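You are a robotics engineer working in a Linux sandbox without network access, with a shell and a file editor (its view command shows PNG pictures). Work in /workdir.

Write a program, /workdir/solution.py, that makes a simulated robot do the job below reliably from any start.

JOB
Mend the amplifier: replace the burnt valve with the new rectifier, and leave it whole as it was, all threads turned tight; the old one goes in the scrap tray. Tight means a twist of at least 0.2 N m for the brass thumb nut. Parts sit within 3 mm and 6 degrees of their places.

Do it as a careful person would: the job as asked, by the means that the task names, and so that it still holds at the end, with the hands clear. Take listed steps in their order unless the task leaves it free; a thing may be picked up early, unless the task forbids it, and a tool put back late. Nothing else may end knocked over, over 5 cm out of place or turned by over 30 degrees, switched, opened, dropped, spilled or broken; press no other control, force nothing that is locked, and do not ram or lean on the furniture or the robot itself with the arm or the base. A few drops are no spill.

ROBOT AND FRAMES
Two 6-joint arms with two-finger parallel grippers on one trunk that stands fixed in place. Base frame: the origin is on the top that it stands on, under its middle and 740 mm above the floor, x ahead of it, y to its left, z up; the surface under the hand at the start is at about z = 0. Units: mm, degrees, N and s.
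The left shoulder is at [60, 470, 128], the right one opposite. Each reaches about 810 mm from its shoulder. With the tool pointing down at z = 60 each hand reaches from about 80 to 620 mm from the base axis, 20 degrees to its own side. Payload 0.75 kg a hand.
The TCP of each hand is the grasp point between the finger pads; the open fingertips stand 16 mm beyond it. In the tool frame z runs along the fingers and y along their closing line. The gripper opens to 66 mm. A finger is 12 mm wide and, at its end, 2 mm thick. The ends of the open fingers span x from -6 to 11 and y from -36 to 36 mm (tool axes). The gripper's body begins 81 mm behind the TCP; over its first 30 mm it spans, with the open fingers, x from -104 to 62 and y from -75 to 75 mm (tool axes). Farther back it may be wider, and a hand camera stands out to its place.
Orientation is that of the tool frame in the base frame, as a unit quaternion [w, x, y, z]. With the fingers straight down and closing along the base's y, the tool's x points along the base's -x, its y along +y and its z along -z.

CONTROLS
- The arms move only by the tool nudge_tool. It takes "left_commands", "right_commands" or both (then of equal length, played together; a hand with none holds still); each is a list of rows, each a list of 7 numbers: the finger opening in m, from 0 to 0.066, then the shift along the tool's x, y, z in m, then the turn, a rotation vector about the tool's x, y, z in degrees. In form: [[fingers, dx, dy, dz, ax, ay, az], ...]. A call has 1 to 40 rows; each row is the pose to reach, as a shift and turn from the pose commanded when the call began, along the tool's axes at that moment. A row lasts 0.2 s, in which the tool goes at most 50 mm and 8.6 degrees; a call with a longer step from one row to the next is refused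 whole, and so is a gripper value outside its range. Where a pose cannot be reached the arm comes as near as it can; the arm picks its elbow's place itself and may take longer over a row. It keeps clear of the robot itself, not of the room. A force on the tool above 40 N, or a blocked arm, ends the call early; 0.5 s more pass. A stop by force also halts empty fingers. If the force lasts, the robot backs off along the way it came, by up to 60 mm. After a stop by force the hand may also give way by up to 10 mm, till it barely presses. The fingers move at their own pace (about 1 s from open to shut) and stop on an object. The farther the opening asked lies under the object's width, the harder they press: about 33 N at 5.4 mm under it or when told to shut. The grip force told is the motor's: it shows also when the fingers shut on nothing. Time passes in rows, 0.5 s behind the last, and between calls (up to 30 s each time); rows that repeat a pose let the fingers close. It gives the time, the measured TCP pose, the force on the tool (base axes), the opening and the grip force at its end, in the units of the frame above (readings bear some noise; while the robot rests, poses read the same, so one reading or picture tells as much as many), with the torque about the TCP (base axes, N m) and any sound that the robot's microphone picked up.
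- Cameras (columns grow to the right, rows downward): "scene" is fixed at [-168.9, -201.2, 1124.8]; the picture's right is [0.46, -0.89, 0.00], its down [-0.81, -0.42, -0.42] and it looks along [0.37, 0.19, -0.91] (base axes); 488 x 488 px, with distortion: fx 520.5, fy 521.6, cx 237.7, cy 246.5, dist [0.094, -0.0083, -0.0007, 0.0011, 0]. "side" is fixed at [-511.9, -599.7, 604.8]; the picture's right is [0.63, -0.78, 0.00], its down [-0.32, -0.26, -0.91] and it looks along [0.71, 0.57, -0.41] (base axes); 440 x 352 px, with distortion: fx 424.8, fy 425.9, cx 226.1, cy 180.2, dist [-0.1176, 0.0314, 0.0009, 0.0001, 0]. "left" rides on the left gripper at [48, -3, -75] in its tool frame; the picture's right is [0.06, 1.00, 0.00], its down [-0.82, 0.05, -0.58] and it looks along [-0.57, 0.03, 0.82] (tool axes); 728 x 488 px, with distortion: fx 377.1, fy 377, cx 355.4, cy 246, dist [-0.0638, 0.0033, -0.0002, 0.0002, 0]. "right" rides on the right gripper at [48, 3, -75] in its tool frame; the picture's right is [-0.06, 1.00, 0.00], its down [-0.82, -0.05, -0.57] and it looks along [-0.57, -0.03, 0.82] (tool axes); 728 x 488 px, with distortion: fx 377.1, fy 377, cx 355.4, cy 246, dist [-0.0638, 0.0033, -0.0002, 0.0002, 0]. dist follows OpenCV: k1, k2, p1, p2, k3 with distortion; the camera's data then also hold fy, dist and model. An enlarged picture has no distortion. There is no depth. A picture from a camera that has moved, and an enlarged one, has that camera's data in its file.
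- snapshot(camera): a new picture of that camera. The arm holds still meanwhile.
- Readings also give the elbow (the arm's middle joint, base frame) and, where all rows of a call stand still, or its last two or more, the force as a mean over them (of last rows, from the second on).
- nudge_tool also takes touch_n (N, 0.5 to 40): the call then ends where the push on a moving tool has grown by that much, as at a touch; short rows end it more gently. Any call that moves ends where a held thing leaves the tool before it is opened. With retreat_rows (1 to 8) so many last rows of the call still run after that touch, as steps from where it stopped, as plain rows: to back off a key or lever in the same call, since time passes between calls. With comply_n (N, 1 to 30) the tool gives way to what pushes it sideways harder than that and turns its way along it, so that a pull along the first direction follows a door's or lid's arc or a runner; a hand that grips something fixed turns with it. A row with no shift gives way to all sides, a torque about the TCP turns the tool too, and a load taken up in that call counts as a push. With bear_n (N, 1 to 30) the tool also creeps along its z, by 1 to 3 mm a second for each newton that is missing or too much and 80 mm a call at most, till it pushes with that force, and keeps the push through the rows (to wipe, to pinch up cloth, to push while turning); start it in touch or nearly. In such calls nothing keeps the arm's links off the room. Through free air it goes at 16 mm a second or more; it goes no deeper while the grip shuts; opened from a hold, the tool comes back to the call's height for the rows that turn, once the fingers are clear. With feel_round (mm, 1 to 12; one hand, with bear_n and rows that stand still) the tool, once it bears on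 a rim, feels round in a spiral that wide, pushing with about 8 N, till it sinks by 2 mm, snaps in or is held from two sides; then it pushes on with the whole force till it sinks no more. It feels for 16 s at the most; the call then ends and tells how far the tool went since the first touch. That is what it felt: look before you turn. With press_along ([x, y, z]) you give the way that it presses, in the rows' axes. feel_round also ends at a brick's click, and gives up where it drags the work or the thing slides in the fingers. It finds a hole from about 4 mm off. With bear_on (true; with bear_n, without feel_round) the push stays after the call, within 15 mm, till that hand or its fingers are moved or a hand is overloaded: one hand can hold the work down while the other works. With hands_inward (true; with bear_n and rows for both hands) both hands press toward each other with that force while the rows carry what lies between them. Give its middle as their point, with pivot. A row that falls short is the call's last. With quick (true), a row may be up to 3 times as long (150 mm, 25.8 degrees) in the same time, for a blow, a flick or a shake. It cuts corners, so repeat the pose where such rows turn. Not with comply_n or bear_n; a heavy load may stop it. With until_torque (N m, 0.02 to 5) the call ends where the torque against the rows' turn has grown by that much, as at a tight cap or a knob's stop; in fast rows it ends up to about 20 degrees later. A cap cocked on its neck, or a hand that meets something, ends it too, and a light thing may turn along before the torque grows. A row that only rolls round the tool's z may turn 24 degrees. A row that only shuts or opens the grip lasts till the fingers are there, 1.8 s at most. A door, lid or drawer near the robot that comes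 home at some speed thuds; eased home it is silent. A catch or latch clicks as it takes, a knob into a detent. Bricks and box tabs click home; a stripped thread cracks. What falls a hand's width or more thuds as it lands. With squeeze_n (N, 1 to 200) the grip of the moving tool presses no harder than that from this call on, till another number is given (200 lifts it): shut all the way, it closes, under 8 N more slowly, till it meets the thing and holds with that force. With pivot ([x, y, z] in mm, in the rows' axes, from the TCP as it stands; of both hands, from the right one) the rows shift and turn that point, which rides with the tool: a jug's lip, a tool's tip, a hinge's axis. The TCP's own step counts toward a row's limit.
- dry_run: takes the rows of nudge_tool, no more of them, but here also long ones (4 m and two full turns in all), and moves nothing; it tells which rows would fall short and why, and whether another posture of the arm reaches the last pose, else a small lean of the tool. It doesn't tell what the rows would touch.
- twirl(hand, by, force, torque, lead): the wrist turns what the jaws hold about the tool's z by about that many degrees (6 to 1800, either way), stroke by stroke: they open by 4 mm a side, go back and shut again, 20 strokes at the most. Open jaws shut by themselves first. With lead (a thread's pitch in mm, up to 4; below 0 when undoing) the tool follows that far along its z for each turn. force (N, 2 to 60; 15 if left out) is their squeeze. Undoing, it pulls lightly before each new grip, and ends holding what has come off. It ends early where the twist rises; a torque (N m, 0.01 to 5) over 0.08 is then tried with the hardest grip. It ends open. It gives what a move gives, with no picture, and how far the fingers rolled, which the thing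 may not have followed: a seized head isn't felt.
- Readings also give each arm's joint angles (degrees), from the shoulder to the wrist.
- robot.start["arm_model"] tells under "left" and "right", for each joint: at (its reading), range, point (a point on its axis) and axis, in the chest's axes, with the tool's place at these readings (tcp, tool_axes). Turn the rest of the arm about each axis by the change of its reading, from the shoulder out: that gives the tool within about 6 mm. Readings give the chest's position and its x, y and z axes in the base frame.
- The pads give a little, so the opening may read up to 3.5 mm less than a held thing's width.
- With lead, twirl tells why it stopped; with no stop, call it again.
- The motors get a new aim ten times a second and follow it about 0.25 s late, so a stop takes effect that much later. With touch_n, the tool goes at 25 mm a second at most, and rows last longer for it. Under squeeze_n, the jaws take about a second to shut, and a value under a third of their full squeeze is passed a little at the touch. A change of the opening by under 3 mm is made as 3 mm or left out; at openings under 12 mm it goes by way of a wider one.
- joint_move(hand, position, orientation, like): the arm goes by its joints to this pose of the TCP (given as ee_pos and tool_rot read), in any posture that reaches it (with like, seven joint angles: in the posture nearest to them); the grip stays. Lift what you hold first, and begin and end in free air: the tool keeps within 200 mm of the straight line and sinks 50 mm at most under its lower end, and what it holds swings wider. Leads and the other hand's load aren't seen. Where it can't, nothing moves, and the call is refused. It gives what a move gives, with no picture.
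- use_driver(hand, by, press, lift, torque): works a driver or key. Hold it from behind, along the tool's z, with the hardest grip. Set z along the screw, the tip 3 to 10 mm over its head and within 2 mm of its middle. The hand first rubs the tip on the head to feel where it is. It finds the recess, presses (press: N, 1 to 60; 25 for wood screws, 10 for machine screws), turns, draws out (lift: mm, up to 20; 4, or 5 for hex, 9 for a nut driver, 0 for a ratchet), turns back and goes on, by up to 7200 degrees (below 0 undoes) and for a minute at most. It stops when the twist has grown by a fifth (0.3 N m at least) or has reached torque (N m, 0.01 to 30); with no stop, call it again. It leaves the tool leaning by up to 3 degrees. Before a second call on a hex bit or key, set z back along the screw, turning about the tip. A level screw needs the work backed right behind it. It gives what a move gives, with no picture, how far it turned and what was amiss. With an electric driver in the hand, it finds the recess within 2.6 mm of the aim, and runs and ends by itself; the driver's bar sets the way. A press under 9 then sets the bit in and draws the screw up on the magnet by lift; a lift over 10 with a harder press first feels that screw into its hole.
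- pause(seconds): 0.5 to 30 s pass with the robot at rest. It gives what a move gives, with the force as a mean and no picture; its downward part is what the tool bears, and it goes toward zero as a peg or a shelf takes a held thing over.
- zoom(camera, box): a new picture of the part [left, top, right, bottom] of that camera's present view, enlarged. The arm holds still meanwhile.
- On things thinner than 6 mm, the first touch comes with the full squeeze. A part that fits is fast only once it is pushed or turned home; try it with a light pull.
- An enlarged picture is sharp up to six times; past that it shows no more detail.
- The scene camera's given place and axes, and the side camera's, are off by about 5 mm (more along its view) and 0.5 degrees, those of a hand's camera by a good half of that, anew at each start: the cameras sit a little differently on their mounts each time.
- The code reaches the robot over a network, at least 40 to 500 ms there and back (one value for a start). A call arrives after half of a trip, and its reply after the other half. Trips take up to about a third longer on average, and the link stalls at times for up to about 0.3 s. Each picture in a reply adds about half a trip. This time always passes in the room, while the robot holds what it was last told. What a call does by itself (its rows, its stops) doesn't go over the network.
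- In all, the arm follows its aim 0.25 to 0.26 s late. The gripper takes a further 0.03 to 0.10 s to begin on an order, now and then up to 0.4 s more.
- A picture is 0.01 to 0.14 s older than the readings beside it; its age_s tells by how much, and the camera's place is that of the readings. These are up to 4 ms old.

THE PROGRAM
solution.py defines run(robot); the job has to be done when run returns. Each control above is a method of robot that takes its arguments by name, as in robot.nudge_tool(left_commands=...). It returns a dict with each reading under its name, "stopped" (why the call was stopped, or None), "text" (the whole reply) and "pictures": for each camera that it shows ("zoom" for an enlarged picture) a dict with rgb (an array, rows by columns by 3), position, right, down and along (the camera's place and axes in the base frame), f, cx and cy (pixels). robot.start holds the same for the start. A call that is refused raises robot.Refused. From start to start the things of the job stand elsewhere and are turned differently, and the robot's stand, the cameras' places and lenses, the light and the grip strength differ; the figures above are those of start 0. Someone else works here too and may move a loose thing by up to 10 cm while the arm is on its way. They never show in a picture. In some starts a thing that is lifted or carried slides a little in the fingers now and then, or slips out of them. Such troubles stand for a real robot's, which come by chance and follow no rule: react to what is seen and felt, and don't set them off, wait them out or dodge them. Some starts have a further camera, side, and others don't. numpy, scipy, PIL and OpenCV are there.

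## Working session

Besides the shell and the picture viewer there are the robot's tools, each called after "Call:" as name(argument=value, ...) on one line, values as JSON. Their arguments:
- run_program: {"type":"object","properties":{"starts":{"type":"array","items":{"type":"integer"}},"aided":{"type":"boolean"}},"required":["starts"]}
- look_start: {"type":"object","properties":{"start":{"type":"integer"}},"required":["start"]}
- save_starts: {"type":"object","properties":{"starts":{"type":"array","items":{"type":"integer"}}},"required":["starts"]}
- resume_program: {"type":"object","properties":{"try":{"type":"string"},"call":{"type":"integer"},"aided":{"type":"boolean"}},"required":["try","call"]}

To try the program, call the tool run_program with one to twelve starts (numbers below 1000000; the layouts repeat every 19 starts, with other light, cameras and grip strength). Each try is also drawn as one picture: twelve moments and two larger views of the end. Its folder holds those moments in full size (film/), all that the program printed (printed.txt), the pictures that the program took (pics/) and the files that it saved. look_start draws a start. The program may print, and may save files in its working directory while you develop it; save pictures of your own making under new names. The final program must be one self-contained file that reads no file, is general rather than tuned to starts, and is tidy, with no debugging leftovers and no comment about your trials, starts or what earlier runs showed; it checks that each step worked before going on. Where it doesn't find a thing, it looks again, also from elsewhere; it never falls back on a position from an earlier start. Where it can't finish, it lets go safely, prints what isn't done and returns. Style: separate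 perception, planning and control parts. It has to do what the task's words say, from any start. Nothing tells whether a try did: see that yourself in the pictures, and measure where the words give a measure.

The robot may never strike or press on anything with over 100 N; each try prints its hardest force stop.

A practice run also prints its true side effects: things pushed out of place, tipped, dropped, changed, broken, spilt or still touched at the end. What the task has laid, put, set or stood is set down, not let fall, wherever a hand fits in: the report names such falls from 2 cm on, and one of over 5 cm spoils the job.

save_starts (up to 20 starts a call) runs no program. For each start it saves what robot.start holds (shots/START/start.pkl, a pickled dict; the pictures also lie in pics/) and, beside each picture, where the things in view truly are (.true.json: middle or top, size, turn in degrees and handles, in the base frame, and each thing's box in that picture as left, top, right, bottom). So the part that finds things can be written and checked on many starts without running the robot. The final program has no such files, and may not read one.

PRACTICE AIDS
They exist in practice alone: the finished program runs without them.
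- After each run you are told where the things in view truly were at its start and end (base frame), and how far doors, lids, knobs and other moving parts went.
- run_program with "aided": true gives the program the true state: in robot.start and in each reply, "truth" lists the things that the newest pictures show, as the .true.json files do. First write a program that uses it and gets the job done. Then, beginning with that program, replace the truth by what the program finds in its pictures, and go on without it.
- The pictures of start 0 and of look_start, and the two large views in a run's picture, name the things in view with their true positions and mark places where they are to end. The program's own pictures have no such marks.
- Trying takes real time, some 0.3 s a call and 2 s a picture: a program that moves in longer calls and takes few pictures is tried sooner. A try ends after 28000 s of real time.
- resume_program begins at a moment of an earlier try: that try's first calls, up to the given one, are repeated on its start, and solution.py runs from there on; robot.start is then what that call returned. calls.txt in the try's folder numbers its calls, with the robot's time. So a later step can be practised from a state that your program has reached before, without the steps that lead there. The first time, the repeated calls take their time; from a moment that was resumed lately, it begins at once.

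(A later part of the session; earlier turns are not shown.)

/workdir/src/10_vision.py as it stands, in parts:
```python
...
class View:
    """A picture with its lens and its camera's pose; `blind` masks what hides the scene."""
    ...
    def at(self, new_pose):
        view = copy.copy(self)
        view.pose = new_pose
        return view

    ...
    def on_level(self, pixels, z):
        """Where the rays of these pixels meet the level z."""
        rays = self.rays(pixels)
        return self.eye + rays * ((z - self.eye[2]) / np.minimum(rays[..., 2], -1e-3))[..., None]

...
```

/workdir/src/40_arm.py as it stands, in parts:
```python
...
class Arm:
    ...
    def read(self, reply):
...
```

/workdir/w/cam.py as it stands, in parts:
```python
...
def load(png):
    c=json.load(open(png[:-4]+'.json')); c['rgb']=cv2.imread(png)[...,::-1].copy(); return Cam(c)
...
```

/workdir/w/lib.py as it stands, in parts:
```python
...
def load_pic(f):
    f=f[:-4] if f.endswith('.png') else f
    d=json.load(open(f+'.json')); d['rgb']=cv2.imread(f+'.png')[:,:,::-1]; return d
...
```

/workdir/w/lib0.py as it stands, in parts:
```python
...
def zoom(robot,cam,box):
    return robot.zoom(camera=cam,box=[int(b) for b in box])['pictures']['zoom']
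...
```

```bash
cd /workdir; cat src/35_plan.py src/40_arm.py
```

```text
# ======================================================================================
# Planning: postures, clearance and ways
# ======================================================================================

JOINTS = [0, 1, 3, 4, 5, 6]


class Chain:
    """The kinematics that the robot reports for an arm, in the base frame."""

    def __init__(self, model, chest):
        self.chest = chest
        self.zero = np.array(model["at"], float)[JOINTS]
        self.limits = np.array(model["range"], float)[JOINTS]
        self.axes = unit(np.array(model["axis"], float)[JOINTS])
        self.points = np.array(model["point"], float)[JOINTS]
        u, _, v = np.linalg.svd(np.array(model["tool_axes"], float).T)
        self.tool = pose(model["tcp"], u @ v)

    def frames(self, q):
        """The tool's pose, and each joint's axis and a point on it."""
        T, axes, points = self.chest, [], []
        for axis, point, angle in zip(self.axes, self.points, q - self.zero):
            axes.append(T[:3, :3] @ axis)
            points.append(T[:3, :3] @ point + T[:3, 3])
            R = turn(axis * angle)
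            T = T @ pose(point - R @ point, R)
        return T @ self.tool, np.array(axes), np.array(points)

    def forward(self, q):
        return self.frames(q)[0]

    def motion(self, q):
        """The tool's pose, and its shift and turn for a degree of each joint."""
        T, axes, points = self.frames(q)
        return T, np.vstack([np.radians(np.cross(axes, T[:3, 3] - points)).T, axes.T])

    def solve(self, goal):
        """The joint angles, elbow up, that reach the goal, or None."""
        axes, (shoulder, elbow, wrist) = self.axes, self.points[[1, 2, 4]]
        local = inverse(self.chest) @ goal
        upper, fore = elbow - shoulder, wrist - elbow
        reach = carry(local @ inverse(self.tool), wrist) - shoulder
        bend = (reach @ reach - upper @ upper - fore @ fore) / (2 * np.linalg.norm(upper) * np.linalg.norm(fore))
        if abs(bend) >= 1:
            return None
        d = np.zeros(6)
        d[0] = angle_about(axes[0], wrist - shoulder, reach)
        d[2] = np.degrees(np.arccos(bend)) - angle_between(upper, fore)
        d[1] = angle_about(axes[1], upper + turn(axes[2] * d[2]) @ fore, turn(-axes[0] * d[0]) @ reach)
        rest = (turn(axes[0] * d[0]) @ turn(axes[1] * d[1]) @ turn(axes[2] * d[2])).T @ local[:3, :3]
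        d[3] = angle_about(axes[3], self.tool[:3, 2], rest[:, 2])
        d[4] = angle_between(fore, rest[:, 2]) - angle_between(fore, self.tool[:3, 2])
        rest = (turn(axes[3] * d[3]) @ turn(axes[4] * d[4])).T @ rest
        d[5] = angle_about(axes[5], self.tool[:3, 0], rest[:, 0])
        T, J = self.motion(self.zero + d)
        return wrap(self.zero + d + np.linalg.solve(J.T @ J + 1e-3 * np.eye(6), J.T @ difference(goal, T)))

    def room(self, q):
        """How many degrees the posture is from a joint's stop, a straight elbow or a straight wrist."""
        if q is None:
            return -1.0
        return min((q - self.limits[:, 0]).min() - 1, (self.limits[:, 1] - q).min() - 1, q[2] - 20, q[4] - 10,
                   120 - abs(q[3]))


def box_points(box, spacing=20.0):
    """Points all over the faces of a box."""
    ticks = [np.linspace(a, b, int(np.ceil((b - a) / spacing)) + 1) for a, b in zip(*box)]
    points = np.stack(np.meshgrid(*ticks, indexing="ij"), -1).reshape(-1, 3)
    return points[((points == box[0]) | (points == box[1])).any(1)]


HAND_BODY = np.vstack([box_points(box) for box in (
    ((-30, -75, -111), (30, 75, -81)), ((-104, -23, -135), (-55, 23, -81)), ((34, -15, -95), (62, 15, -62)))])


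def hand_points(opening):
    """Points on the hand in the tool frame."""
    tips = np.vstack(finger_hulls(opening)[:2]).reshape(2, 8, 3)
    blades = [tips[:, :4] + share * (tips[:, [7, 4, 5, 6]] - tips[:, :4]) for share in (0.25, 0.5, 0.75)]
    return np.vstack([HAND_BODY, np.reshape(blades, (-1, 3))] + finger_hulls(opening))


class Room:
    """What stands on the bench, by name: a pose, boxes in that frame and a sideways rounding."""

    def __init__(self):
        self.things = {}

    def put(self, name, T, boxes, radius=0.0):
        boxes = np.array(boxes, float)
        self.things[name] = (inverse(T), boxes.mean(1), (boxes[:, 1] - boxes[:, 0]) / 2, radius)

    def take(self, name):
        self.things.pop(name, None)

    def distances(self, points, skip=()):
        """How far each point is from the nearest thing."""
        nearest = np.full(len(points), 1e3)
        for name, (back, middles, halves, radius) in self.things.items():
            if name not in skip:
                gaps = np.maximum(abs(carry(back, points)[:, None] - middles) - halves, 0)
                sideways = np.maximum(np.hypot(gaps[..., 0], gaps[..., 1]) - radius, 0)
                nearest = np.minimum(nearest, np.hypot(sideways, gaps[..., 2]).min(1))
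        return nearest


def clearance(arm, q, room, points, skip=(), floor=True):
    """How far the arm, with these points in its tool frame, is from the things and the mat."""
    T, joints = arm.true_pose(q), arm.joint_places(q)
    body = carry(T, points)
    links = np.vstack([np.linspace(joints[2], joints[4], 8), np.linspace(joints[4], carry(T, (0, 0, -125)), 3)])
    gap = min(room.distances(body, skip).min(), room.distances(links, skip).min() - 35, links[:, 2].min() - 35)
    return min(gap, body[:, 2].min() if floor else carry(T, HAND_BODY)[:, 2].min())


def joint_line(arm, first, last, pace=40.0, swing=7.5):
    """Postures, a row apart, on the straight line between two postures."""
    poses = [arm.chain.forward(q) for q in np.linspace(first, last, 7)]
    steps = np.array([difference(a, b) for a, b in zip(poses, poses[1:])])
    count = 6 * max(np.linalg.norm(steps[:, :3], axis=1).max() / pace, np.linalg.norm(steps[:, 3:], axis=1).max() / swing)
    return list(np.linspace(first, last, int(count) + 2)[1:])


def find_way(arm, goal, room, points, margin=25.0):
    """A path of postures to the goal that keeps clear of everything, or None."""
    start, last = arm.pose, arm.joints_for(goal)
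    if arm.chain.room(last) < 0:
        return None
    ends = [(T[:3, 3], clearance(arm, q, room, points) - 2) for T, q in ((start, arm.q), (goal, last))]

    def clear(q):
        place = arm.true_pose(q)[:3, 3]
        need = min([margin] + [gap + 0.15 * np.linalg.norm(place - end) for end, gap in ends])
        return clearance(arm, q, room, points) >= need

    def raised(T, by):
        """The pose lifted; where that is out of reach, leaning outward as well."""
        outward = np.cross(unit((T[:3, 3] - arm.shoulder) * [1, 1, 0]), EZ)
        for lean in (0, 10, 20, 35):
            q = arm.joints_for(pose(T[:3, 3] + by * EZ, turn(outward * lean) @ T[:3, :3]))
            if arm.chain.room(q) >= 0:
                return q
        return None

    def detours():
        yield []
        for rise in (30, 60, 100, 150, 200):
            level = max(start[2, 3], goal[2, 3]) + rise - 30
            yield [raised(start, rise), raised(goal, rise)]
            yield [raised(start, max(level - start[2, 3], 5)), raised(goal, max(level - goal[2, 3], 5))]
        chance = np.random.default_rng(0)
        for _ in range(150):
            middle = (arm.q + last) / 2 + chance.normal(size=6) * [20, 15, 20, 20, 20, 30] - [0, 10, 10, 0, 0, 0]
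            yield [raised(start, chance.uniform(20, 120)), middle, raised(goal, chance.uniform(20, 120))]

    for vias in detours():
        if all(arm.chain.room(q) >= 0 for q in vias):
            stops = [arm.q] + vias + [last]
            path = [q for a, b in zip(stops, stops[1:]) for q in joint_line(arm, a, b)]
            if all(clear(q) and clear((q + p) / 2) for q, p in zip(path, [arm.q] + path)):
                return path
    return None

# ======================================================================================
# Control: one arm
# ======================================================================================

OPEN = 66.0
PLAY = np.array([0.25, 0.42, 0.33, 0.08, 0.03, 0.27])  # how far a moving joint trails its aim


class Arm:
    """An arm that learns from its camera where its hand truly is, and moves by that.

    The true pose is  base @ forward(q + offsets) @ tool.  A Kalman filter keeps the 18
    numbers of offsets, base and tool.  `aim` is the posture that is commanded at present.
    """

    def __init__(self, robot, side, start):
        self.robot, self.side = robot, side
        self.end = 1 if side == "left" else -1
        chest = pose(start["chest position"], np.array(start["chest axes"], float).T)
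        self.chain = Chain(start["arm_model"][side], chest)
        self.read(start)
        self.opening = OPEN
        self.mount = inverse(self.read_pose) @ View(start["pictures"][side]).pose
        self.bench = np.eye(4)
        self.errors = np.zeros(18)
        self.cov = np.diag(np.array([1.2, 1, 1, 2.5, 2, 2.5, 10, 10, 3, 0.6, 0.6, 2, 1, 1, 1, 0.3, 0.3, 0.3]) ** 2)
        self.aim = self.q.copy()

    # ---- readings and the true pose

    def read(self, reply):
        w, x, y, z = reply[self.side + "_tool_rot"]
        self.read_pose = pose(reply[self.side + "_ee_pos"], Rotation.from_quat([x, y, z, w]).as_matrix())
        rough = np.array(reply[self.side + "_joint angles"], float)[JOINTS]
        T, J = self.chain.motion(rough)
        weight = np.array([1, 1, 1, 0.5, 0.5, 0.5])
        J, miss = J * weight[:, None], difference(self.read_pose, T) * weight
        self.q = rough + np.linalg.solve(J.T @ J + np.eye(6), J.T @ miss)
        self.force = np.array(reply[self.side + "_force"], float)
        self.torque = np.array(reply[self.side + "_ft_torque"], float)
        self.width = float(reply[self.side + "_grip_width"])
        self.grip_force = float(reply[self.side + "_gripper_force"])
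        self.stopped, self.text = reply.get("stopped"), reply.get("text", "")

    def base(self, errors):
        foot = pose(carry(self.chain.chest, self.chain.points[0]))
        return inverse(self.bench) @ foot @ step(errors[6:12]) @ inverse(foot)

    def true_pose(self, q, errors=None):
        errors = self.errors if errors is None else errors
        return self.base(errors) @ self.chain.forward(q + errors[:6]) @ step(errors[12:])

    @property
    def pose(self):
        return self.true_pose(self.q)

    @property
    def place(self):
        return self.pose[:3, 3]

    def joint_places(self, q):
        return carry(self.base(self.errors), self.chain.frames(q + self.errors[:6])[2])

    @property
    def shoulder(self):
        return self.joint_places(self.q)[1]

    def joints_for(self, goal):
        q = self.chain.solve(inverse(self.base(self.errors)) @ goal @ inverse(step(self.errors[12:])))
        return None if q is None else q - self.errors[:6]

    # ---- the hand camera

    def view(self, picture):
        view = View(picture).at(self.mount)
        for hull in finger_hulls(max(self.width, 0.0)):
            view.hide(hull, 5 * view.focal[0] / 377)
        return view.at(self.pose @ self.mount)

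    def picture(self):
        return self.robot.snapshot(camera=self.side)["pictures"][self.side]

    def look(self):
        self.last_view = self.view(self.picture())
        return self.last_view

    def look_closely(self, point, radius):
        """An enlarged view of what lies within `radius` of a point."""
        whole = self.last_view.at(self.pose @ self.mount)
        middle = whole.pixels(point)
        half = max(radius * whole.focal[0] / max(whole.depth(point), 20.0), whole.height / 12)
        half = min(half, whole.height / 2) * np.array([whole.width / whole.height, 1])
        middle = np.clip(middle, half, np.array([whole.width, whole.height]) - half)
        box = [int(round(v)) for v in np.r_[middle - half, middle + half]]
        return self.view(self.robot.zoom(camera=self.side, box=box)["pictures"]["zoom"])

    def calibrate_mount(self, pictures):
        """Find how the camera truly sits, from the open fingers in its pictures."""
        views = [View(picture).at(self.mount) for picture in pictures]
        fit = fit_edges(views, finger_model(OPEN + 0.05), lambda x: self.mount @ inverse(self.mount @ step(x)),
                        [2.5, 2.5, 3.5, 0.25, 0.25, 0.25], (28, 20, 14, 8, 5, 3, 2))
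        if fit.good(0.6):
            self.mount = self.mount @ step(fit.x)
        return fit.good(0.6)

    def camera_slopes(self):
        back = inverse(self.pose @ self.mount)
        return np.stack([step_of(back @ self.true_pose(self.q, self.errors + 0.01 * e) @ self.mount) / 0.01
                         for e in np.eye(18)], 1)

    def sight(self, model, view=None):
        """Correct the hand's pose by how the amplifier looks; gives the view, or None if it fails."""
        view = self.look() if view is None else view
        drift = np.array([0.02, 0.03, 0.03, 0.06, 0.06, 0.08] + [0.1] * 3 + [0] * 3 + [0.05] * 3 + [0] * 3)
        self.cov = self.cov + np.diag(drift ** 2)
        H, camera = self.camera_slopes(), view.pose
        doubt = H @ self.cov @ H.T
        loose = doubt + np.diag([1.5, 1.5, 1.5, 0.5, 0.5, 0.5]) ** 2

        def place(x):
            return camera @ inverse(camera @ step(x))

        fit = None
        if np.sqrt(np.trace(doubt[3:, 3:])) < 1.5:
            fit = fit_edges([view], model, place, loose, (9, 5, 3, 2))
        if fit is None or not fit.good():
            start = np.r_[0, 0, 0, search_camera_turn(view, model)]
            fit = fit_edges([view], model, place, 4 * loose + np.eye(6), (16, 12, 8, 5, 3, 2), start)
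        self.last_fit = fit
        if not fit.good(count=50):
            return None
        noise = fit.cov + np.diag([0.1, 0.1, 0.1, 0.03, 0.03, 0.03]) ** 2
        gain = self.cov @ H.T @ np.linalg.inv(doubt + noise)
        before, seen = self.errors.copy(), camera @ step(fit.x)
        for _ in range(3):
            miss = step_of(inverse(self.pose @ self.mount) @ seen)
            self.errors = before + gain @ (miss + H @ (self.errors - before))
        self.cov = self.cov - gain @ H @ self.cov
        return view.at(self.pose @ self.mount)

    # ---- moves

    def command(self, steps, openings, **options):
        """One call of rows: each a step from the present command, with an opening."""
        rows = [[float(v) for v in np.r_[np.clip(opening, 0, OPEN) / 1000, x[:3] / 1000, x[3:]]]
                for x, opening in zip(np.array(steps, float), openings)]
        self.read(self.robot.nudge_tool(**{self.side + "_commands": rows}, **options))
        self.opening = openings[-1]
        aim = self.chain.solve(self.chain.forward(self.aim) @ step(steps[-1]))
        self.aim = self.q.copy() if self.stopped or aim is None or "bear_n" in options else aim

    def send(self, aims, opening, **options):
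        """Command the joints through these aims, with as many rows as the row limits ask for."""
        last = self.chain.forward(self.aim)
        back, steps = inverse(last), []
        for aim in map(self.chain.forward, aims):
            d = difference(aim, last)
            count = int(max(np.linalg.norm(d[:3]) / 48, np.linalg.norm(d[3:]) / 8.3)) + 1
            steps += [step_of(back @ blend(last, aim, (i + 1) / count)) for i in range(count)]
            last = aim
        self.command(steps, [opening] * len(steps), **options)

    def route(self, goals, pace, swing, seed=None):
        """Joint angles, a row apart, along straight lines through the goals; None if out of reach."""
        q = self.q if seed is None else seed
        now, path = self.true_pose(q), []
        for goal in goals:
            d = difference(goal, now)
            count = int(np.ceil(max(np.linalg.norm(d[:3]) / pace, np.linalg.norm(d[3:]) / swing, 1e-3)))
            for i in range(count):
                q, before = self.joints_for(blend(now, goal, (i + 1) / count)), q
                if q is None or self.chain.room(q) < min(0, self.chain.room(before)) or abs(q - before).max() > 40:
                    return None
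                path.append(q)
            now = goal
        return path

    def lead(self, path):
        """Aims that lead each joint by its play, so that the hand keeps to the path."""
        aims, lag, q = [], self.aim - self.q, self.q
        for goal in path:
            lag = np.where(abs(goal - q) > 0.025, np.sign(goal - q) * PLAY, lag)
            aims.append(goal + lag)
            q = goal
        return aims, lag

    def follow(self, path, opening=None, **options):
        """Run along a path of joint angles; False if the hand was stopped."""
        opening = self.opening if opening is None else opening
        while path:
            part, path = path[:18], path[18:]
            aims, meant = self.lead(part)
            self.send(aims, opening, **options)
            if self.stopped:
                return False
            lag = self.aim - self.q
            self.aim = self.q + np.where(abs(lag - meant) < PLAY, 0.5 * (lag + meant), meant)
        return True

    def move(self, *goals, pace=35.0, swing=7.0, opening=None, **options):
        path = self.route(goals, pace, swing)
        if path is None:
            raise Trouble(f"the {self.side} arm cannot reach {np.round(goals[-1][:3, 3])}")
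        return self.follow(path, opening, **options)

    def settle(self, goal, tip=(0, 0, 0), within=0.3, twist=0.5):
        """Close in on a pose; `tip` (tool frame) is the point that has to come over its place.

        The big joints stick and slip, so the last millimetres are left to the wrist.
        """
        for _ in range(3):
            d = difference(goal, self.pose)
            if np.linalg.norm(d[:2]) < 2.5 and abs(d[2]) < 2 and np.linalg.norm(d[3:5]) < 1:
                break
            self.move(goal, pace=6.0, swing=3.0)

        def miss(q):
            T = self.true_pose(q)
            return np.r_[(carry(goal, tip) - carry(T, tip))[:2], difference(goal, T)[5]]

        for _ in range(6):
            left = miss(self.q)
            if np.linalg.norm(left[:2]) < within and abs(left[2]) < twist:
                break
            slopes = np.stack([(left - miss(self.q + 0.01 * e)) / 0.01 for e in np.eye(6)[3:]], 1)
            change = np.r_[0, 0, 0, np.linalg.solve(slopes.T @ slopes + 0.01 * np.eye(3), slopes.T @ left)]
            change[5] *= abs(change[5]) > 0.6 * twist
            self.follow([self.q + 0.85 * change] * 2)
        return float(np.linalg.norm(miss(self.q)[:2]))

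    def grip(self, opening, squeeze=None):
        options = {} if squeeze is None else {"squeeze_n": squeeze}
        self.command(np.zeros((2, 6)), [opening] * 2, **options)
        return self.width
```

```bash
cd /workdir; for f in w/steps.py w/dev.py w/lib.py w/build.py w/mont.py w/e.py w/t.py; do echo "### $f"; cat $f; done
```

```text
### w/steps.py
def mkroom(robot,A):
    room=Room(); B=pose(-A); T=robot.truth
    room.put('amp',np.eye(4),[CHASSIS,CAPACITOR]+CORES+BELLS)
    room.put('cage',np.eye(4),[CAGE]+FLANGES)
    room.put('mast foot',B,[((0,0,0),(0,0,100))],50)
    room.put('mast',B@pose((0,0,90),turn([0,-16,0])),[((0,0,0),(0,0,700))],25)
    for e in(1,-1):
        room.put('plate%d'%e,B@pose((60,e*470,0)),[((0,0,0),(0,0,18))],110)
        room.put('drum%d'%e,B@pose((60,e*470,0)),[((0,0,0),(0,0,175))],72)
        room.put('box%d'%e,B@pose((60,e*470,0)),[((-205,-60,0),(0,60,60))])
    t=T['leaflet']; room.put('leaflet',B@pose(np.array(t['centre'])*[1,1,0])@spin(t['yaw']+90)@pose((-96,0,0),turn([0,28,0])),[((0,-210,0),(120,210,300))])
    room.put('tray',B@pose(np.array(T['scrap tray']['centre'])*[1,1,0]),[((-55,-75,0),(55,75,30))])
    room.put('stand',B@pose(np.array(T['valve stand']['centre'])*[1,1,0]),[((-35,-35,0),(35,35,18))])
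    return room
def travel(a,T,room,load=None,opening=None):
    pts=hand_points(max(a.width,opening or 0))
    if load is not None: pts=np.vstack([pts,load])
    t=time.time(); p=find_way(a,T,room,pts); t=time.time()-t
    if p is None: raise Trouble('no way')
    print('   way',len(p),'%.1fs'%t); return a.follow(p,opening)
def rollrows(a,seq,**kw): a.command([[0,0,dz,0,0,r] for w,r,dz in seq],[w for w,r,dz in seq],**kw)
def unscrew(a,amp,robot):
    e=a.end; f=-90*e; z=NUT_SEAT_Z
    T=hand_pose([0,e*112,z+19.5],f-15)
    a.move(shifted(T,[0,0,18]),opening=36); a.settle(shifted(T,[0,0,18]),within=0.8); a.move(T,pace=5)
    for k in range(20):
        T=hand_pose([0,e*112,z+19.5],f-15)
        d=difference(T,a.pose)
        if abs(d[:3]).max()>1.6 or abs(d[5])>3: a.settle(T,within=1.0,twist=2)
        show(a,'open')
        s=[(19,0,0),(19,-15,0),(19,-30,0),(19,-30,0),(31,-30,0),(31,-15,0),(31,0,0)]
        rollrows(a,s*5+s[:4]); z0=a.place[2]; show(a,'strokes'); z=min(z+0.5,59.3)
        rollrows(a,[(19,0,-10)]*2); rise=a.place[2]-z0; print('   pull',k,'rise %.1f'%rise,a.force,a.width,a.stopped)
        if rise>3 and a.force[2]>-8.5: return z0-z
        rollrows(a,[(19,0,10),(19,0,10),(31,0,10),(31,15,10),(31,30,10)])
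def put_down(a,T,opening,press=4):
    a.move(shifted(T,[0,0,12]),pace=15); a.move(shifted(T,[0,0,-press]),pace=3); show(a,'down'); a.grip(opening); show(a,'let go'); a.move(shifted(a.pose,[0,0,45]),pace=15)
STIFF=np.array([43.0,265.0,227.0,10.4,37.1,10.4])
def give(a,q,F):
    J=a.chain.motion(q)[1][:3]; return np.degrees(np.degrees(J.T@np.array(F,float))/1000/STIFF)
def load6(robot):
    A,amp,arms,C,room,rest=restore(robot)
    for a in arms: a.read(robot.start)
    return A,amp,arms,C,room,rest
### w/dev.py

# ---------------- dev harness
import pickle, base64, zlib, time
np.set_printoptions(precision=2,suppress=True,linewidth=170)
class Spy:
    def __init__(s,robot): s.r=robot; s.start=robot.start; s.Refused=robot.Refused; s.n=0; s.truth={}; s.clock=0; s.note(robot.start)
    def note(s,r):
        for t in r.get('truth') or []:
            n=t['name']
            if n=='brass thumb nut': n='nut%+d'%(1 if t['centre'][1]>s.mid() else -1)
            s.truth[n]=t
        s.clock=r.get('clock',s.clock); s.last=r
    def mid(s): return s.truth['valve stand']['centre'][1]-230 if 'valve stand' in s.truth else 10
    def __getattr__(s,name):
        if name.startswith('__'): raise AttributeError(name)
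        def call(**kw):
            r=getattr(s.r,name)(**kw); s.n+=1; s.note(r); return r
        return call
class _P(pickle.Pickler):
    def persistent_id(s,o): return 'robot' if isinstance(o,Spy) else None
    def reducer_override(s,o):
        if isinstance(o,View):
            d=dict(o.__dict__); d['image']=None; d['blind']=None; return (_mk,('View',),d)
        if type(o).__module__==View.__module__ and not isinstance(o,type) and type(o).__name__ in globals(): return (_mk_,(type(o).__name__,),o.__dict__)
        return NotImplemented
def _mk(n): return object.__new__(globals()[n])
_mk_=_mk
def _enc(o,memo):
    if isinstance(o,Spy): return ('@robot',)
    if type(o).__name__ in globals() and hasattr(o,'__dict__') and not isinstance(o,type):
        if id(o) in memo: return ('@ref',id(o))
        memo[id(o)]=1; d=dict(o.__dict__)
        if isinstance(o,View): d['image']=None; d['blind']=None
        return ('@obj',id(o),type(o).__name__,_enc(d,memo))
    if isinstance(o,dict): return {k:_enc(v,memo) for k,v in o.items()}
    if isinstance(o,list): return [_enc(v,memo) for v in o]
    if isinstance(o,tuple): return ('@tuple',[_enc(v,memo) for v in o])
    return o
def _dec(o,robot,memo):
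    if isinstance(o,tuple):
        if o[0]=='@robot': return robot
        if o[0]=='@ref': return memo[o[1]]
        if o[0]=='@tuple': return tuple(_dec(v,robot,memo) for v in o[1])
        x=memo[o[1]]=_mk(o[2]); x.__dict__.update(_dec(o[3],robot,memo)); return x
    if isinstance(o,dict): return {k:_dec(v,robot,memo) for k,v in o.items()}
    if isinstance(o,list): return [_dec(v,robot,memo) for v in o]
    return o
def save(name,obj,robot):
    pickle.dump((robot.n,robot.truth,_enc(obj,{})),open(name+'.pkl','wb')); print('SAVED',name,'call',robot.n,'clock',robot.clock)
def restore(robot):
    n,t,o=pickle.loads(zlib.decompress(base64.b64decode(STATE))); robot.n=n; robot.truth={**t,**robot.truth}; return _dec(o,robot,{})
def show(a,tag=''):
    T=a.pose; print('%4d'%a.robot.n,tag,a.side[0],T[:3,3],'z',(T[:2,2]*57.3).round(1),'face %.1f'%bearing(-T[:3,0]),'F',a.force,'T',a.torque,'w',a.width,'gf',a.grip_force,a.stopped or '')
def extra(a): return [l for l in a.text.split('\n') if not l.startswith(('left_','right_','chest','clock','left joints','right joints'))]
def tr(robot,name):
    t=robot.truth.get(name); return None if t is None else (t['centre'],t['yaw'],t['tilt'],t['foot_top_z'])
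def fixed_zoom(robot,cam,P,half,start):
    v=View({**start[cam],'rgb':np.zeros(start[cam]['shape'],np.uint8)}); u=v.pixels(P); h=half*v.focal[0]/v.depth(P); hh=np.array([h*v.width/v.height,h]); u=np.clip(u,hh,[v.width,v.height]-hh)
    return robot.zoom(camera=cam,box=[int(x) for x in np.r_[u-hh,u+hh]])
def cams(robot): return {k:{**{a:b for a,b in p.items() if a!='rgb'},'shape':p['rgb'].shape} for k,p in robot.start['pictures'].items()}
### w/lib.py
import glob,sys,pickle,json,os,time
src=''.join(open(f).read() for f in sorted(glob.glob('/workdir/src/*.py')))+open('/workdir/w/dev.py').read()
exec(compile(src,'src','exec'),globals())
def load_state(f):
    n,t,o=pickle.load(open(f,'rb')); return _dec(o,None,{})
def load_pic(f):
    f=f[:-4] if f.endswith('.png') else f
    d=json.load(open(f+'.json')); d['rgb']=cv2.imread(f+'.png')[:,:,::-1]; return d
def draw(view,model,T,im=None,col=(255,0,255),k=1):
    im=np.ascontiguousarray(view.image.astype(np.uint8)[:,:,::-1]) if im is None else im
    rows,px,n=seen_edges(view,model,T)
    for p in px: cv2.circle(im,(int(p[0]*16),int(p[1]*16)),int(14*k),col,-1,cv2.LINE_AA,4)
    return im
sys.path.insert(0,'/workdir/w'); from mont import mont
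### w/build.py
import sys,glob,base64,zlib,pickle
src=''.join(open(f).read() for f in sorted(glob.glob('/workdir/src/*.py')))
if len(sys.argv)>1:
    src+=open('/workdir/w/dev.py').read()
    if len(sys.argv)>2: src+='\nSTATE=%r\n'%base64.b64encode(zlib.compress(open(sys.argv[2],'rb').read()))
    src+=open(sys.argv[1]).read()
open('/workdir/solution.py','w').write(src.rstrip()+'\n')
import ast; ast.parse(src)
### w/mont.py
import sys, cv2, numpy as np
def mont(files,out,cols=3,scale=1.0,label=True):
    ims=[cv2.imread(f) if isinstance(f,str) else f for f in files]
    if scale!=1: ims=[cv2.resize(i,None,fx=scale,fy=scale,interpolation=cv2.INTER_AREA if scale<1 else cv2.INTER_CUBIC) for i in ims]
    H=max(i.shape[0] for i in ims); W=max(i.shape[1] for i in ims)
    rows=(len(ims)+cols-1)//cols
    M=np.zeros((rows*H,cols*W,3),np.uint8)
    for k,i in enumerate(ims):
        M[k//cols*H:k//cols*H+i.shape[0],k%cols*W:k%cols*W+i.shape[1]]=i
        if label and isinstance(files[k],str): cv2.putText(M,files[k].split('/')[-1][:-4],(k%cols*W+3,k//cols*H+14),0,0.45,(0,255,255),1)
    cv2.imwrite(out,M)
if __name__=='__main__':
    mont(sys.argv[4:],sys.argv[1],int(sys.argv[2]),float(sys.argv[3]))
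### w/e.py
def mkroom(robot,A):
    room=Room(); B=pose(-A); T=robot.truth
    room.put('amp',np.eye(4),[CHASSIS,CAPACITOR]+CORES+BELLS)
    room.put('cage',np.eye(4),[CAGE]+FLANGES)
    room.put('mast foot',B,[((0,0,0),(0,0,100))],50)
    room.put('mast',B@pose((0,0,90),turn([0,-16,0])),[((0,0,0),(0,0,700))],25)
    for e in(1,-1):
        room.put('plate%d'%e,B@pose((60,e*470,0)),[((0,0,0),(0,0,18))],110)
        room.put('drum%d'%e,B@pose((60,e*470,0)),[((0,0,0),(0,0,175))],72)
        room.put('box%d'%e,B@pose((60,e*470,0)),[((-205,-60,0),(0,60,60))])
    t=T['leaflet']; room.put('leaflet',B@pose(np.array(t['centre'])*[1,1,0])@spin(t['yaw']+90)@pose((-96,0,0),turn([0,28,0])),[((0,-210,0),(120,210,300))])
    room.put('tray',B@pose(np.array(T['scrap tray']['centre'])*[1,1,0]),[((-55,-75,0),(55,75,30))])
    room.put('stand',B@pose(np.array(T['valve stand']['centre'])*[1,1,0]),[((-35,-35,0),(35,35,18))])
    return room
def travel(a,T,room,load=None,opening=None):
    pts=hand_points(max(a.width,opening or 0))
    if load is not None: pts=np.vstack([pts,load])
    t=time.time(); p=find_way(a,T,room,pts); t=time.time()-t
    if p is None: raise Trouble('no way')
    print('   way',len(p),'%.1fs'%t); return a.follow(p,opening)
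def rollrows(a,seq,**kw): a.command([[0,0,dz,0,0,r] for w,r,dz in seq],[w for w,r,dz in seq],**kw)
def unscrew(a,amp,robot):
    e=a.end; f=-90*e; z=NUT_SEAT_Z
    T=hand_pose([0,e*112,z+19.5],f-15)
    a.move(shifted(T,[0,0,18]),opening=36); a.settle(shifted(T,[0,0,18]),within=0.8); a.move(T,pace=5)
    for k in range(20):
        T=hand_pose([0,e*112,z+19.5],f-15)
        d=difference(T,a.pose)
        if abs(d[:3]).max()>1.6 or abs(d[5])>3: a.settle(T,within=1.0,twist=2)
        show(a,'open')
        s=[(19,0,0),(19,-15,0),(19,-30,0),(19,-30,0),(31,-30,0),(31,-15,0),(31,0,0)]
        rollrows(a,s*5+s[:4]); z0=a.place[2]; show(a,'strokes'); z=min(z+0.5,59.3)
        rollrows(a,[(19,0,-10)]*2); rise=a.place[2]-z0; print('   pull',k,'rise %.1f'%rise,a.force,a.width,a.stopped)
        if rise>3 and a.force[2]>-8.5: return z0-z
        rollrows(a,[(19,0,10),(19,0,10),(31,0,10),(31,15,10),(31,30,10)])
def put_down(a,T,opening,press=4):
    a.move(shifted(T,[0,0,12]),pace=15); a.move(shifted(T,[0,0,-press]),pace=3); show(a,'down'); a.grip(opening); show(a,'let go'); a.move(shifted(a.pose,[0,0,45]),pace=15)
STIFF=np.array([43.0,265.0,227.0,10.4,37.1,10.4])
def give(a,q,F):
    J=a.chain.motion(q)[1][:3]; return np.degrees(np.degrees(J.T@np.array(F,float))/1000/STIFF)
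def load6(robot):
    A,amp,arms,C,room,rest=restore(robot)
    for a in arms: a.read(robot.start)
    return A,amp,arms,C,room,rest
def run(robot):
    robot=Spy(robot); A,amp,arms,C,room,rest=load6(robot); L,R=arms; a=R
    T=hand_pose([0,0,122],75,25)
    travel(a,shifted(T,[0,0,55]),room,opening=46); print(a.sight(amp) is not None,a.last_fit.support)
    a.settle(shifted(T,[0,0,45]),within=0.8); a.move(T,pace=8); a.settle(T,within=0.6); show(a,'at valve')
    a.grip(0); show(a,'grip'); a.look(); T0=a.pose
    F=0
    for k in range(30):
        rise=a.place[2]-T0[2,3]
        if rise>13: break
        q=a.joints_for(shifted(T0,[0,0,rise+1])); F+=2.5
        a.send([q+give(a,q,[0,0,F])]*2,0); show(a,'pull %.0f'%F); print(extra(a)) if extra(a) else 0
    a.move(shifted(T0,[0,0,40]),pace=10); show(a,'out'); a.look(); print(tr(robot,'burnt valve'))
    V=inverse(T0)@pose([0,0,52]); load=carry(V,box_points(((-15,-15,0),(15,15,94))))
    room.put('valves',np.eye(4),[((0,y,50),(0,y,146)) for y in(-46,46)],15)
    a.move(shifted(T0,[0,0,105]))
    P=hand_pose([100,-280,0],-90,-35); P=shifted(P,[100,-280,0]-carry(P@V,[0,0,47])*[1,1,0]); P=shifted(P,[0,0,4+9-(P@V)[2,3]])
    travel(a,shifted(P,[0,0,35]),room,load); a.look(); a.move(shifted(P,[0,0,3]),pace=8); show(a,'above'); 
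    a.grip(0,8); show(a,'light'); z=a.place[2]
    for zz in np.arange(z-5,22,-5):
        a.move(shifted(P,[0,0,zz-P[2,3]]),pace=4); show(a,'lay')
    a.look(); print(tr(robot,'burnt valve')); a.grip(44,200); a.move(shifted(a.pose,[0,0,60])); a.look(); print(tr(robot,'burnt valve'))
    save('s7',(A,amp,arms,C,room,rest),robot)
    log=[]
    for T in(hand_pose([-40,-10,170],0,0),hand_pose([0,-10,200],70,0),hand_pose([-90,-60,120],40,20),hand_pose([-10,0,165],0,-20)):
        travel(a,T,room,opening=66); v=a.sight(amp); print(v is not None,a.last_fit.support); z=a.look_closely([0,0,63],28); log.append((robot.n,v.pose,z.pose))
    pickle.dump(log,open('log.pkl','wb'))
### w/t.py
exec(open('/workdir/w/lib.py').read())
from scipy.optimize import least_squares
# socket
log=pickle.load(open('runs/015_start0/log.pkl','rb')); fs=sorted(glob.glob('runs/015_start0/pics/*zoom.png'))[-4:]
vs=[View(load_pic(f)).at(l[2]) for f,l in zip(fs,log)]
def sock(p):
    h,z,px,a,b=p
    def m(eye):
        rows=[box_edges(((-h,-h,50),(h,h,z)),eye,0,0,1.5,True)]
        for x,w in((-px,a),(px,b)):
            for y in(-px,px):
                for k in range(4):
                    o=heading(90*k); t=heading(90*k+90); c=np.array([x,y,z])+o*w
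                    rows.append(line_edges(c-t*w*.8,c+t*w*.8,o,0,4))
        return np.vstack(rows),[]
    return m
def fitp(vs,mk,p0,T,reaches,free_pose=None):
    p=np.array(p0,float)
    for reach in reaches:
        F=[]
        for v in vs:
            loc=v.at(inverse(T)@v.pose); rows,_=mk(p)(loc.eye); ok=loc.shows(rows[:,:3]); px=loc.pixels(rows[:,:3]); al=unit(loc.pixels(rows[:,:3]+.1*rows[:,3:6])-px); n=np.c_[al[:,1],-al[:,0]]
            o,w=nearest_edges(v.image,px,n,0*rows[:,9],reach); F.append((loc,len(rows),px+o[:,None]*n,n,w*ok))
        def res(x):
            out=[]
            for i,(loc,N,g,n,w) in enumerate(F):
                rows,_=mk(x[:len(p)])(loc.eye); 
                if len(rows)!=N: out.append(np.zeros(N)); continue
                out.append((((g-loc.pixels(rows[:,:3]))-x[len(p)+2*i:len(p)+2*i+2])*n).sum(1)*w)
            return np.r_[np.concatenate(out),x[len(p):]*.3]
        r=least_squares(res,np.r_[p,np.zeros(2*len(vs))],loss='cauchy',f_scale=max(1,reach/4),diff_step=None); p=r.x[:len(p)]
    print(p,r.x[len(p):]); return p
p=fitp(vs,sock,[16.2,63.2,6,3.3,2.8],np.eye(4),(14,8,5))
ims=[draw(v,sock(p),np.eye(4)) for v in vs[1:3]]
log=pickle.load(open('runs/013_start0/log.pkl','rb'))[2:]; fs=sorted(glob.glob('runs/013_start0/pics/*zoom.png'))[-6:]
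vs=[View(load_pic(f)).at(l[3]) for f,l in zip(fs,log)]
def valve(p):
    rb,z0,z1,rg,zd,zt=p
    def m(eye):
        rows=[flank_edges((0,0),rb,z0+1,z1-1,eye,0,12),flank_edges((0,0),rg,z1+8,zd,eye,0,16)]
        for z in(z0,z1):
            r=ring_edges((0,0,z),rb,0,48); rows.append(r[(r[:,6:9]*unit(eye-r[:,:3])).sum(1)>0.1])
        rows.append(edge_rows([[0,0,zt]],EX,EZ,0)); rows.append(edge_rows([[0,0,0]],EX,EZ,0))
        return np.vstack(rows),[]
    return m
ax=-heading(-46); ax[2]=-0.05; ax=unit(ax); x=unit(np.cross(ax,EZ)); T=pose(np.array([-77,251,14.])-47*ax,np.c_[x,np.cross(ax,x),ax])
p=[15,11,36,14,78,94]
f=fit_edges(vs,valve(p),lambda x:T@step(x),[3,3,3,3,3,.01],(30,20,12,8,5)); print(f.x,f.support); T=T@step(f.x); print(carry(T,[0,0,47]),T[:3,2])
p=fitp(vs,valve,p,T,(12,8,5))
ims+=[draw(v,valve(p),T) for v in vs[:4]]
mont(ims,'w/a.png',3,0.85)
```

```bash
cd /workdir; sed -i 's/\[-6:\]/[-5:]/; s/\[16.2,63.2,6,3.3,2.8\]/[16,64.5,6,3.3,2.8]/' w/t.py; python3 w/t.py; ls runs/013_start0/pics runs/015_start0/pics | tr '\n' ' '; cat shots/0/pics/000_scene.true.json | head -80
```

```text
[18.18 63.45  5.79  0.68  2.05] [ 0. -0. -0.  0.  0.  0. -0.  0.]
[ 2.94  0.29  0.46  0.87 -3.37 -0.  ] 0.5336048879837068
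[-77.15 251.4   14.41] [-0.74  0.68 -0.03]
[ 14.91  11.71  36.41  14.32 464.97  46.07] [-0.35  1.09  3.53  0.67  1.27  1.16  2.3  -0.11  5.62  2.25]
runs/013_start0/pics: 084_right.json 084_right.png 089_left.json 089_left.png 090_zoom.json 090_zoom.png 092_left.json 092_left.png 093_left.json 093_left.png 094_zoom.json 094_zoom.png 097_left.json 097_left.png 098_zoom.json 098_zoom.png 101_left.json 101_left.png 103_zoom.json 103_zoom.png 106_left.json 106_left.png 107_zoom.json 107_zoom.png 111_left.json 111_left.png 112_zoom.json 112_zoom.png 116_left.json 116_left.png 117_zoom.json 117_zoom.png  runs/015_start0/pics: 279_right.json 279_right.png 282_right.json 282_right.png 291_right.json 291_right.png 303_right.json 303_right.png 307_right.json 307_right.png 316_right.json 316_right.png 319_right.json 319_right.png 321_right.json 321_right.png 322_zoom.json 322_zoom.png 324_right.json 324_right.png 325_zoom.json 325_zoom.png 327_right.json 327_right.png 328_zoom.json 328_zoom.png 330_right.json 330_right.png 331_zoom.json 331_zoom.png {"time_s": 0.0, "things": [{"name": "valve cage", "centre": [165.0, -40.0, 103.0], "size": [254.0, 54.0, 106.0], "yaw": -90.0, "tilt": 0, "foot_top_z": [50.0, 156.0], "box": [189, 255, 300, 331]}, {"name": "output valve", "centre": [165.0, 6.0, 99.0], "size": [30.0, 30.0, 94.0], "yaw": -90.0, "tilt": 0, "foot_top_z": [52.0, 146.0], "box": [220, 286, 227, 294]}, {"name": "output valve", "centre": [165.0, -86.0, 99.0], "size": [30.0, 30.0, 94.0], "yaw": -90.0, "tilt": 0, "foot_top_z": [52.0, 146.0], "box": [256, 304, 267, 313]}, {"name": "rectifier", "centre": [88.0, 211.0, 14.0], "size": [30.0, 30.0, 94.0], "yaw": -136.0, "tilt": 93, "foot_top_z": [-8.0, 37.0], "box": [109, 273, 150, 296]}, {"name": "brass thumb nut", "centre": [165.0, 72.0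, 60.0], "size": [26.0, 26.0, 13.0], "yaw": -90.0, "tilt": 0, "foot_top_z": [53.0, 66.0], "box": [192, 269, 204, 282]}, {"name": "brass thumb nut", "centre": [165.0, -152.0, 60.0], "size": [26.0, 26.0, 13.0], "yaw": -90.0, "tilt": 0, "foot_top_z": [53.0, 66.0], "box": [285, 314, 297, 326]}, {"name": "burnt valve", "centre": [165.0, -40.0, 99.0], "size": [30.0, 30.0, 94.0], "yaw": -90.0, "tilt": 0, "foot_top_z": [52.0, 146.0], "box": [239, 296, 247, 304]}, {"name": "amp scrap", "top": [265.0, -320.0, 4.0], "size": [144.0, 104.0], "yaw": -90.0}, {"name": "scrap tray", "centre": [265.0, -320.0, 15.0], "size": [150.0, 110.0, 30.0], "yaw": -90.0, "tilt": 0, "foot_top_z": [0.0, 30.0], "box": [337, 284, 423, 361]}, {"name": "leaflet", "centre": [402.0, 215.0, 133.0], "size": [420.0, 193.0, 265.0], "yaw": -90.0, "tilt": 0, "foot_top_z": [0.0, 265.0], "box": [102, 57, 291, 246]}, {"name": "amplifier chassis", "centre": [205.0, -40.0, 56.0], "size": [280.0, 170.0, 112.0], "yaw": -90.0, "tilt": 0, "foot_top_z": [0.0, 112.0], "box": [177, 226, 326, 351]}, {"name": "valve stand", "centre": [235.0, 190.0, 9.0], "size": [70.0, 70.0, 18.0], "yaw": -90.0, "tilt": 0, "foot_top_z": [0.0, 18.0], "box": [150, 219, 191, 257]}, {"name": "valve socket carton", "centre": [515.0, -500.0, 40.0], "size": [160.0, 110.0, 80.0], "yaw": -94.0, "tilt": 0, "foot_top_z": [0.0, 80.0], "box": [449, 256, 474, 277]}, {"name": "mixed part carton", "centre": [505.0, 760.0, 50.0], "size": [200.0, 130.0, 100.0], "yaw": -93.0, "tilt": 0, "foot_top_z": [0.0, 100.0], "box": [-18, 27, 84, 106]}]}
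```

View /workdir/w/a.png

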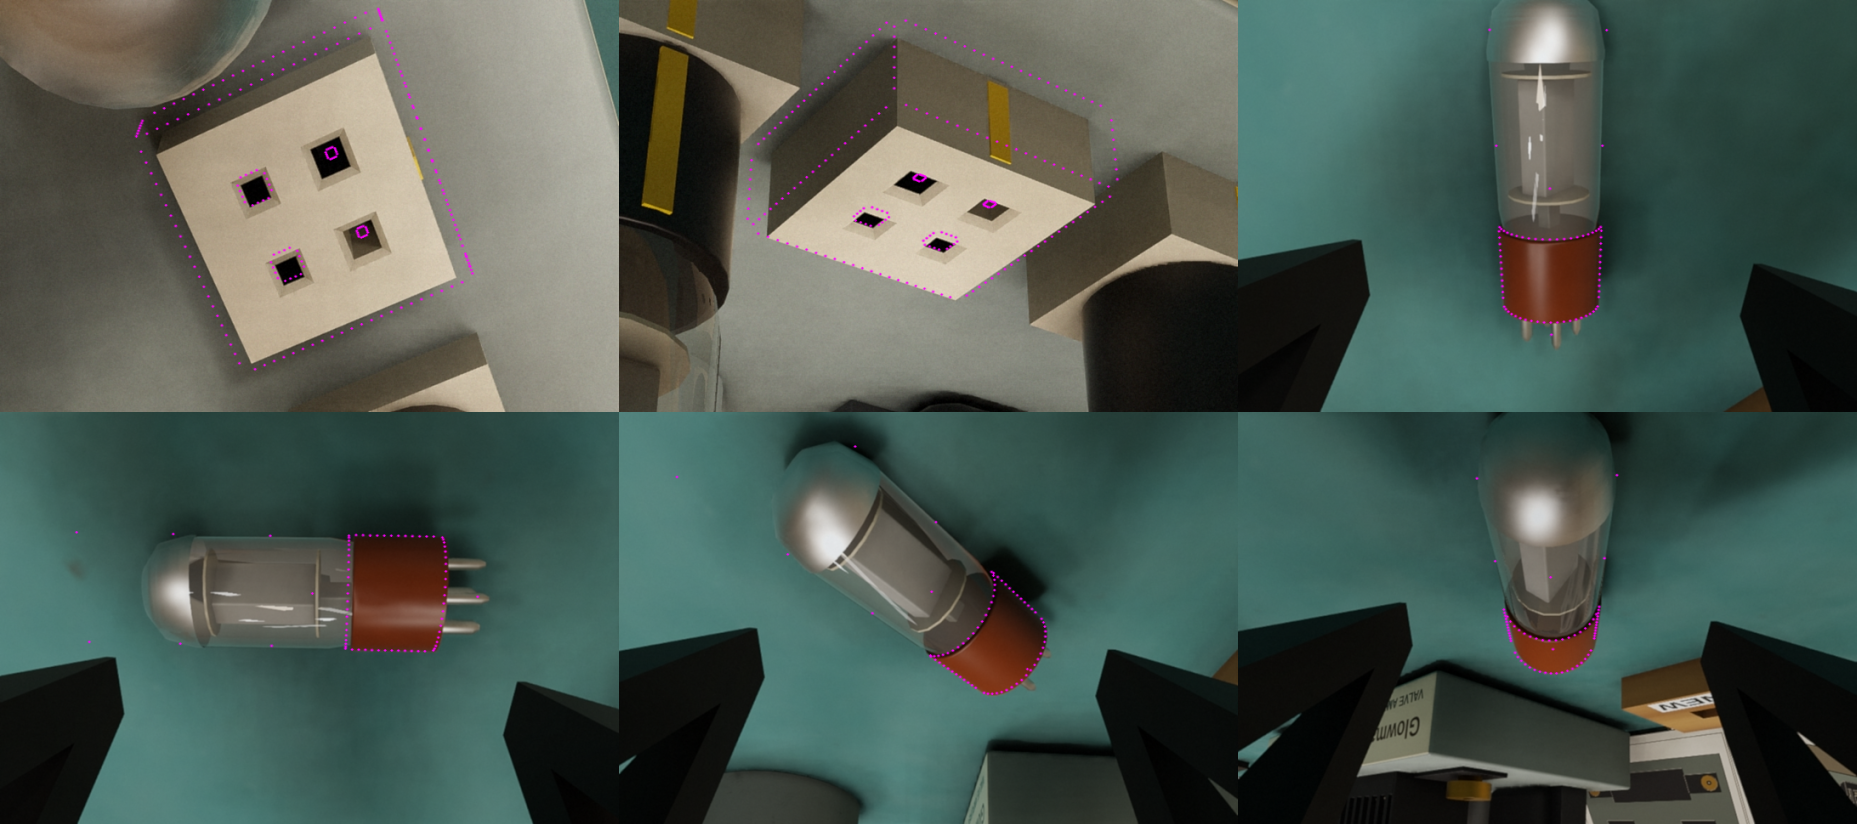

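```bash
cd /workdir; cat > w/t.py <<'E'
exec(open('/workdir/w/lib.py').read())
from scipy.optimize import least_squares
log=pickle.load(open('runs/015_start0/log.pkl','rb')); fs=sorted(glob.glob('runs/015_start0/pics/*zoom.png'))[-4:]
vs=[View(load_pic(f)).at(l[2]) for f,l in zip(fs,log)]
a=np.array([(157,156),(375,54),(456,278),(251,363),(331,157),(363,240),(256,191),(289,271)])/.85
b=(np.array([(897,127),(1094,204),(956,300),(768,236),(917,185),(990,212),(869,220),(939,246)])-[619,0])/.85
for v,p in((vs[1],a),(vs[2],b)):
    print(v.eye)
    for z in(62,63,64,65): print(z,v.on_level(p,z)[:,:2].round(1).tolist())
print(vs[2].on_level((np.array([(897,40),(1088,120),(773,150)])-[619,0])/.85,50))
E
python3 w/t.py
```

```text
[-18.33 -50.39 269.13]
62 [[16.6, -14.7], [-15.8, -14.7], [-15.8, 17.8], [16.8, 17.6], [-5.5, -4.9], [-5.4, 7.4], [5.9, -4.9], [6.1, 7.2]]
63 [[16.5, -14.9], [-15.9, -14.9], [-15.8, 17.5], [16.6, 17.3], [-5.5, -5.2], [-5.5, 7.1], [5.8, -5.1], [6.0, 6.9]]
64 [[16.3, -15.0], [-15.9, -15.1], [-15.8, 17.2], [16.5, 17.0], [-5.6, -5.4], [-5.5, 6.8], [5.7, -5.4], [5.9, 6.7]]
65 [[16.1, -15.2], [-15.9, -15.3], [-15.8, 16.8], [16.3, 16.6], [-5.7, -5.6], [-5.6, 6.5], [5.6, -5.6], [5.7, 6.4]]
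[-142.29 -101.62  174.22]
62 [[-12.0, -13.5], [-12.0, 19.3], [20.6, 19.3], [20.1, -13.7], [-2.3, -3.7], [-2.4, 8.5], [8.7, -4.2], [9.0, 7.9]]
63 [[-13.1, -14.3], [-13.2, 18.2], [19.1, 18.2], [18.7, -14.5], [-3.6, -4.6], [-3.6, 7.6], [7.3, -5.1], [7.7, 7.0]]
64 [[-14.3, -15.1], [-14.3, 17.1], [17.7, 17.1], [17.2, -15.3], [-4.8, -5.5], [-4.8, 6.6], [6.0, -6.0], [6.3, 6.0]]
65 [[-15.4, -15.8], [-15.5, 16.0], [16.2, 16.1], [15.8, -16.1], [-6.1, -6.3], [-6.1, 5.6], [4.7, -6.8], [5.0, 5.0]]
[[-14.2  -15.01  50.  ]
 [-14.5   17.24  50.  ]
 [ 16.63 -15.59  50.  ]]
```

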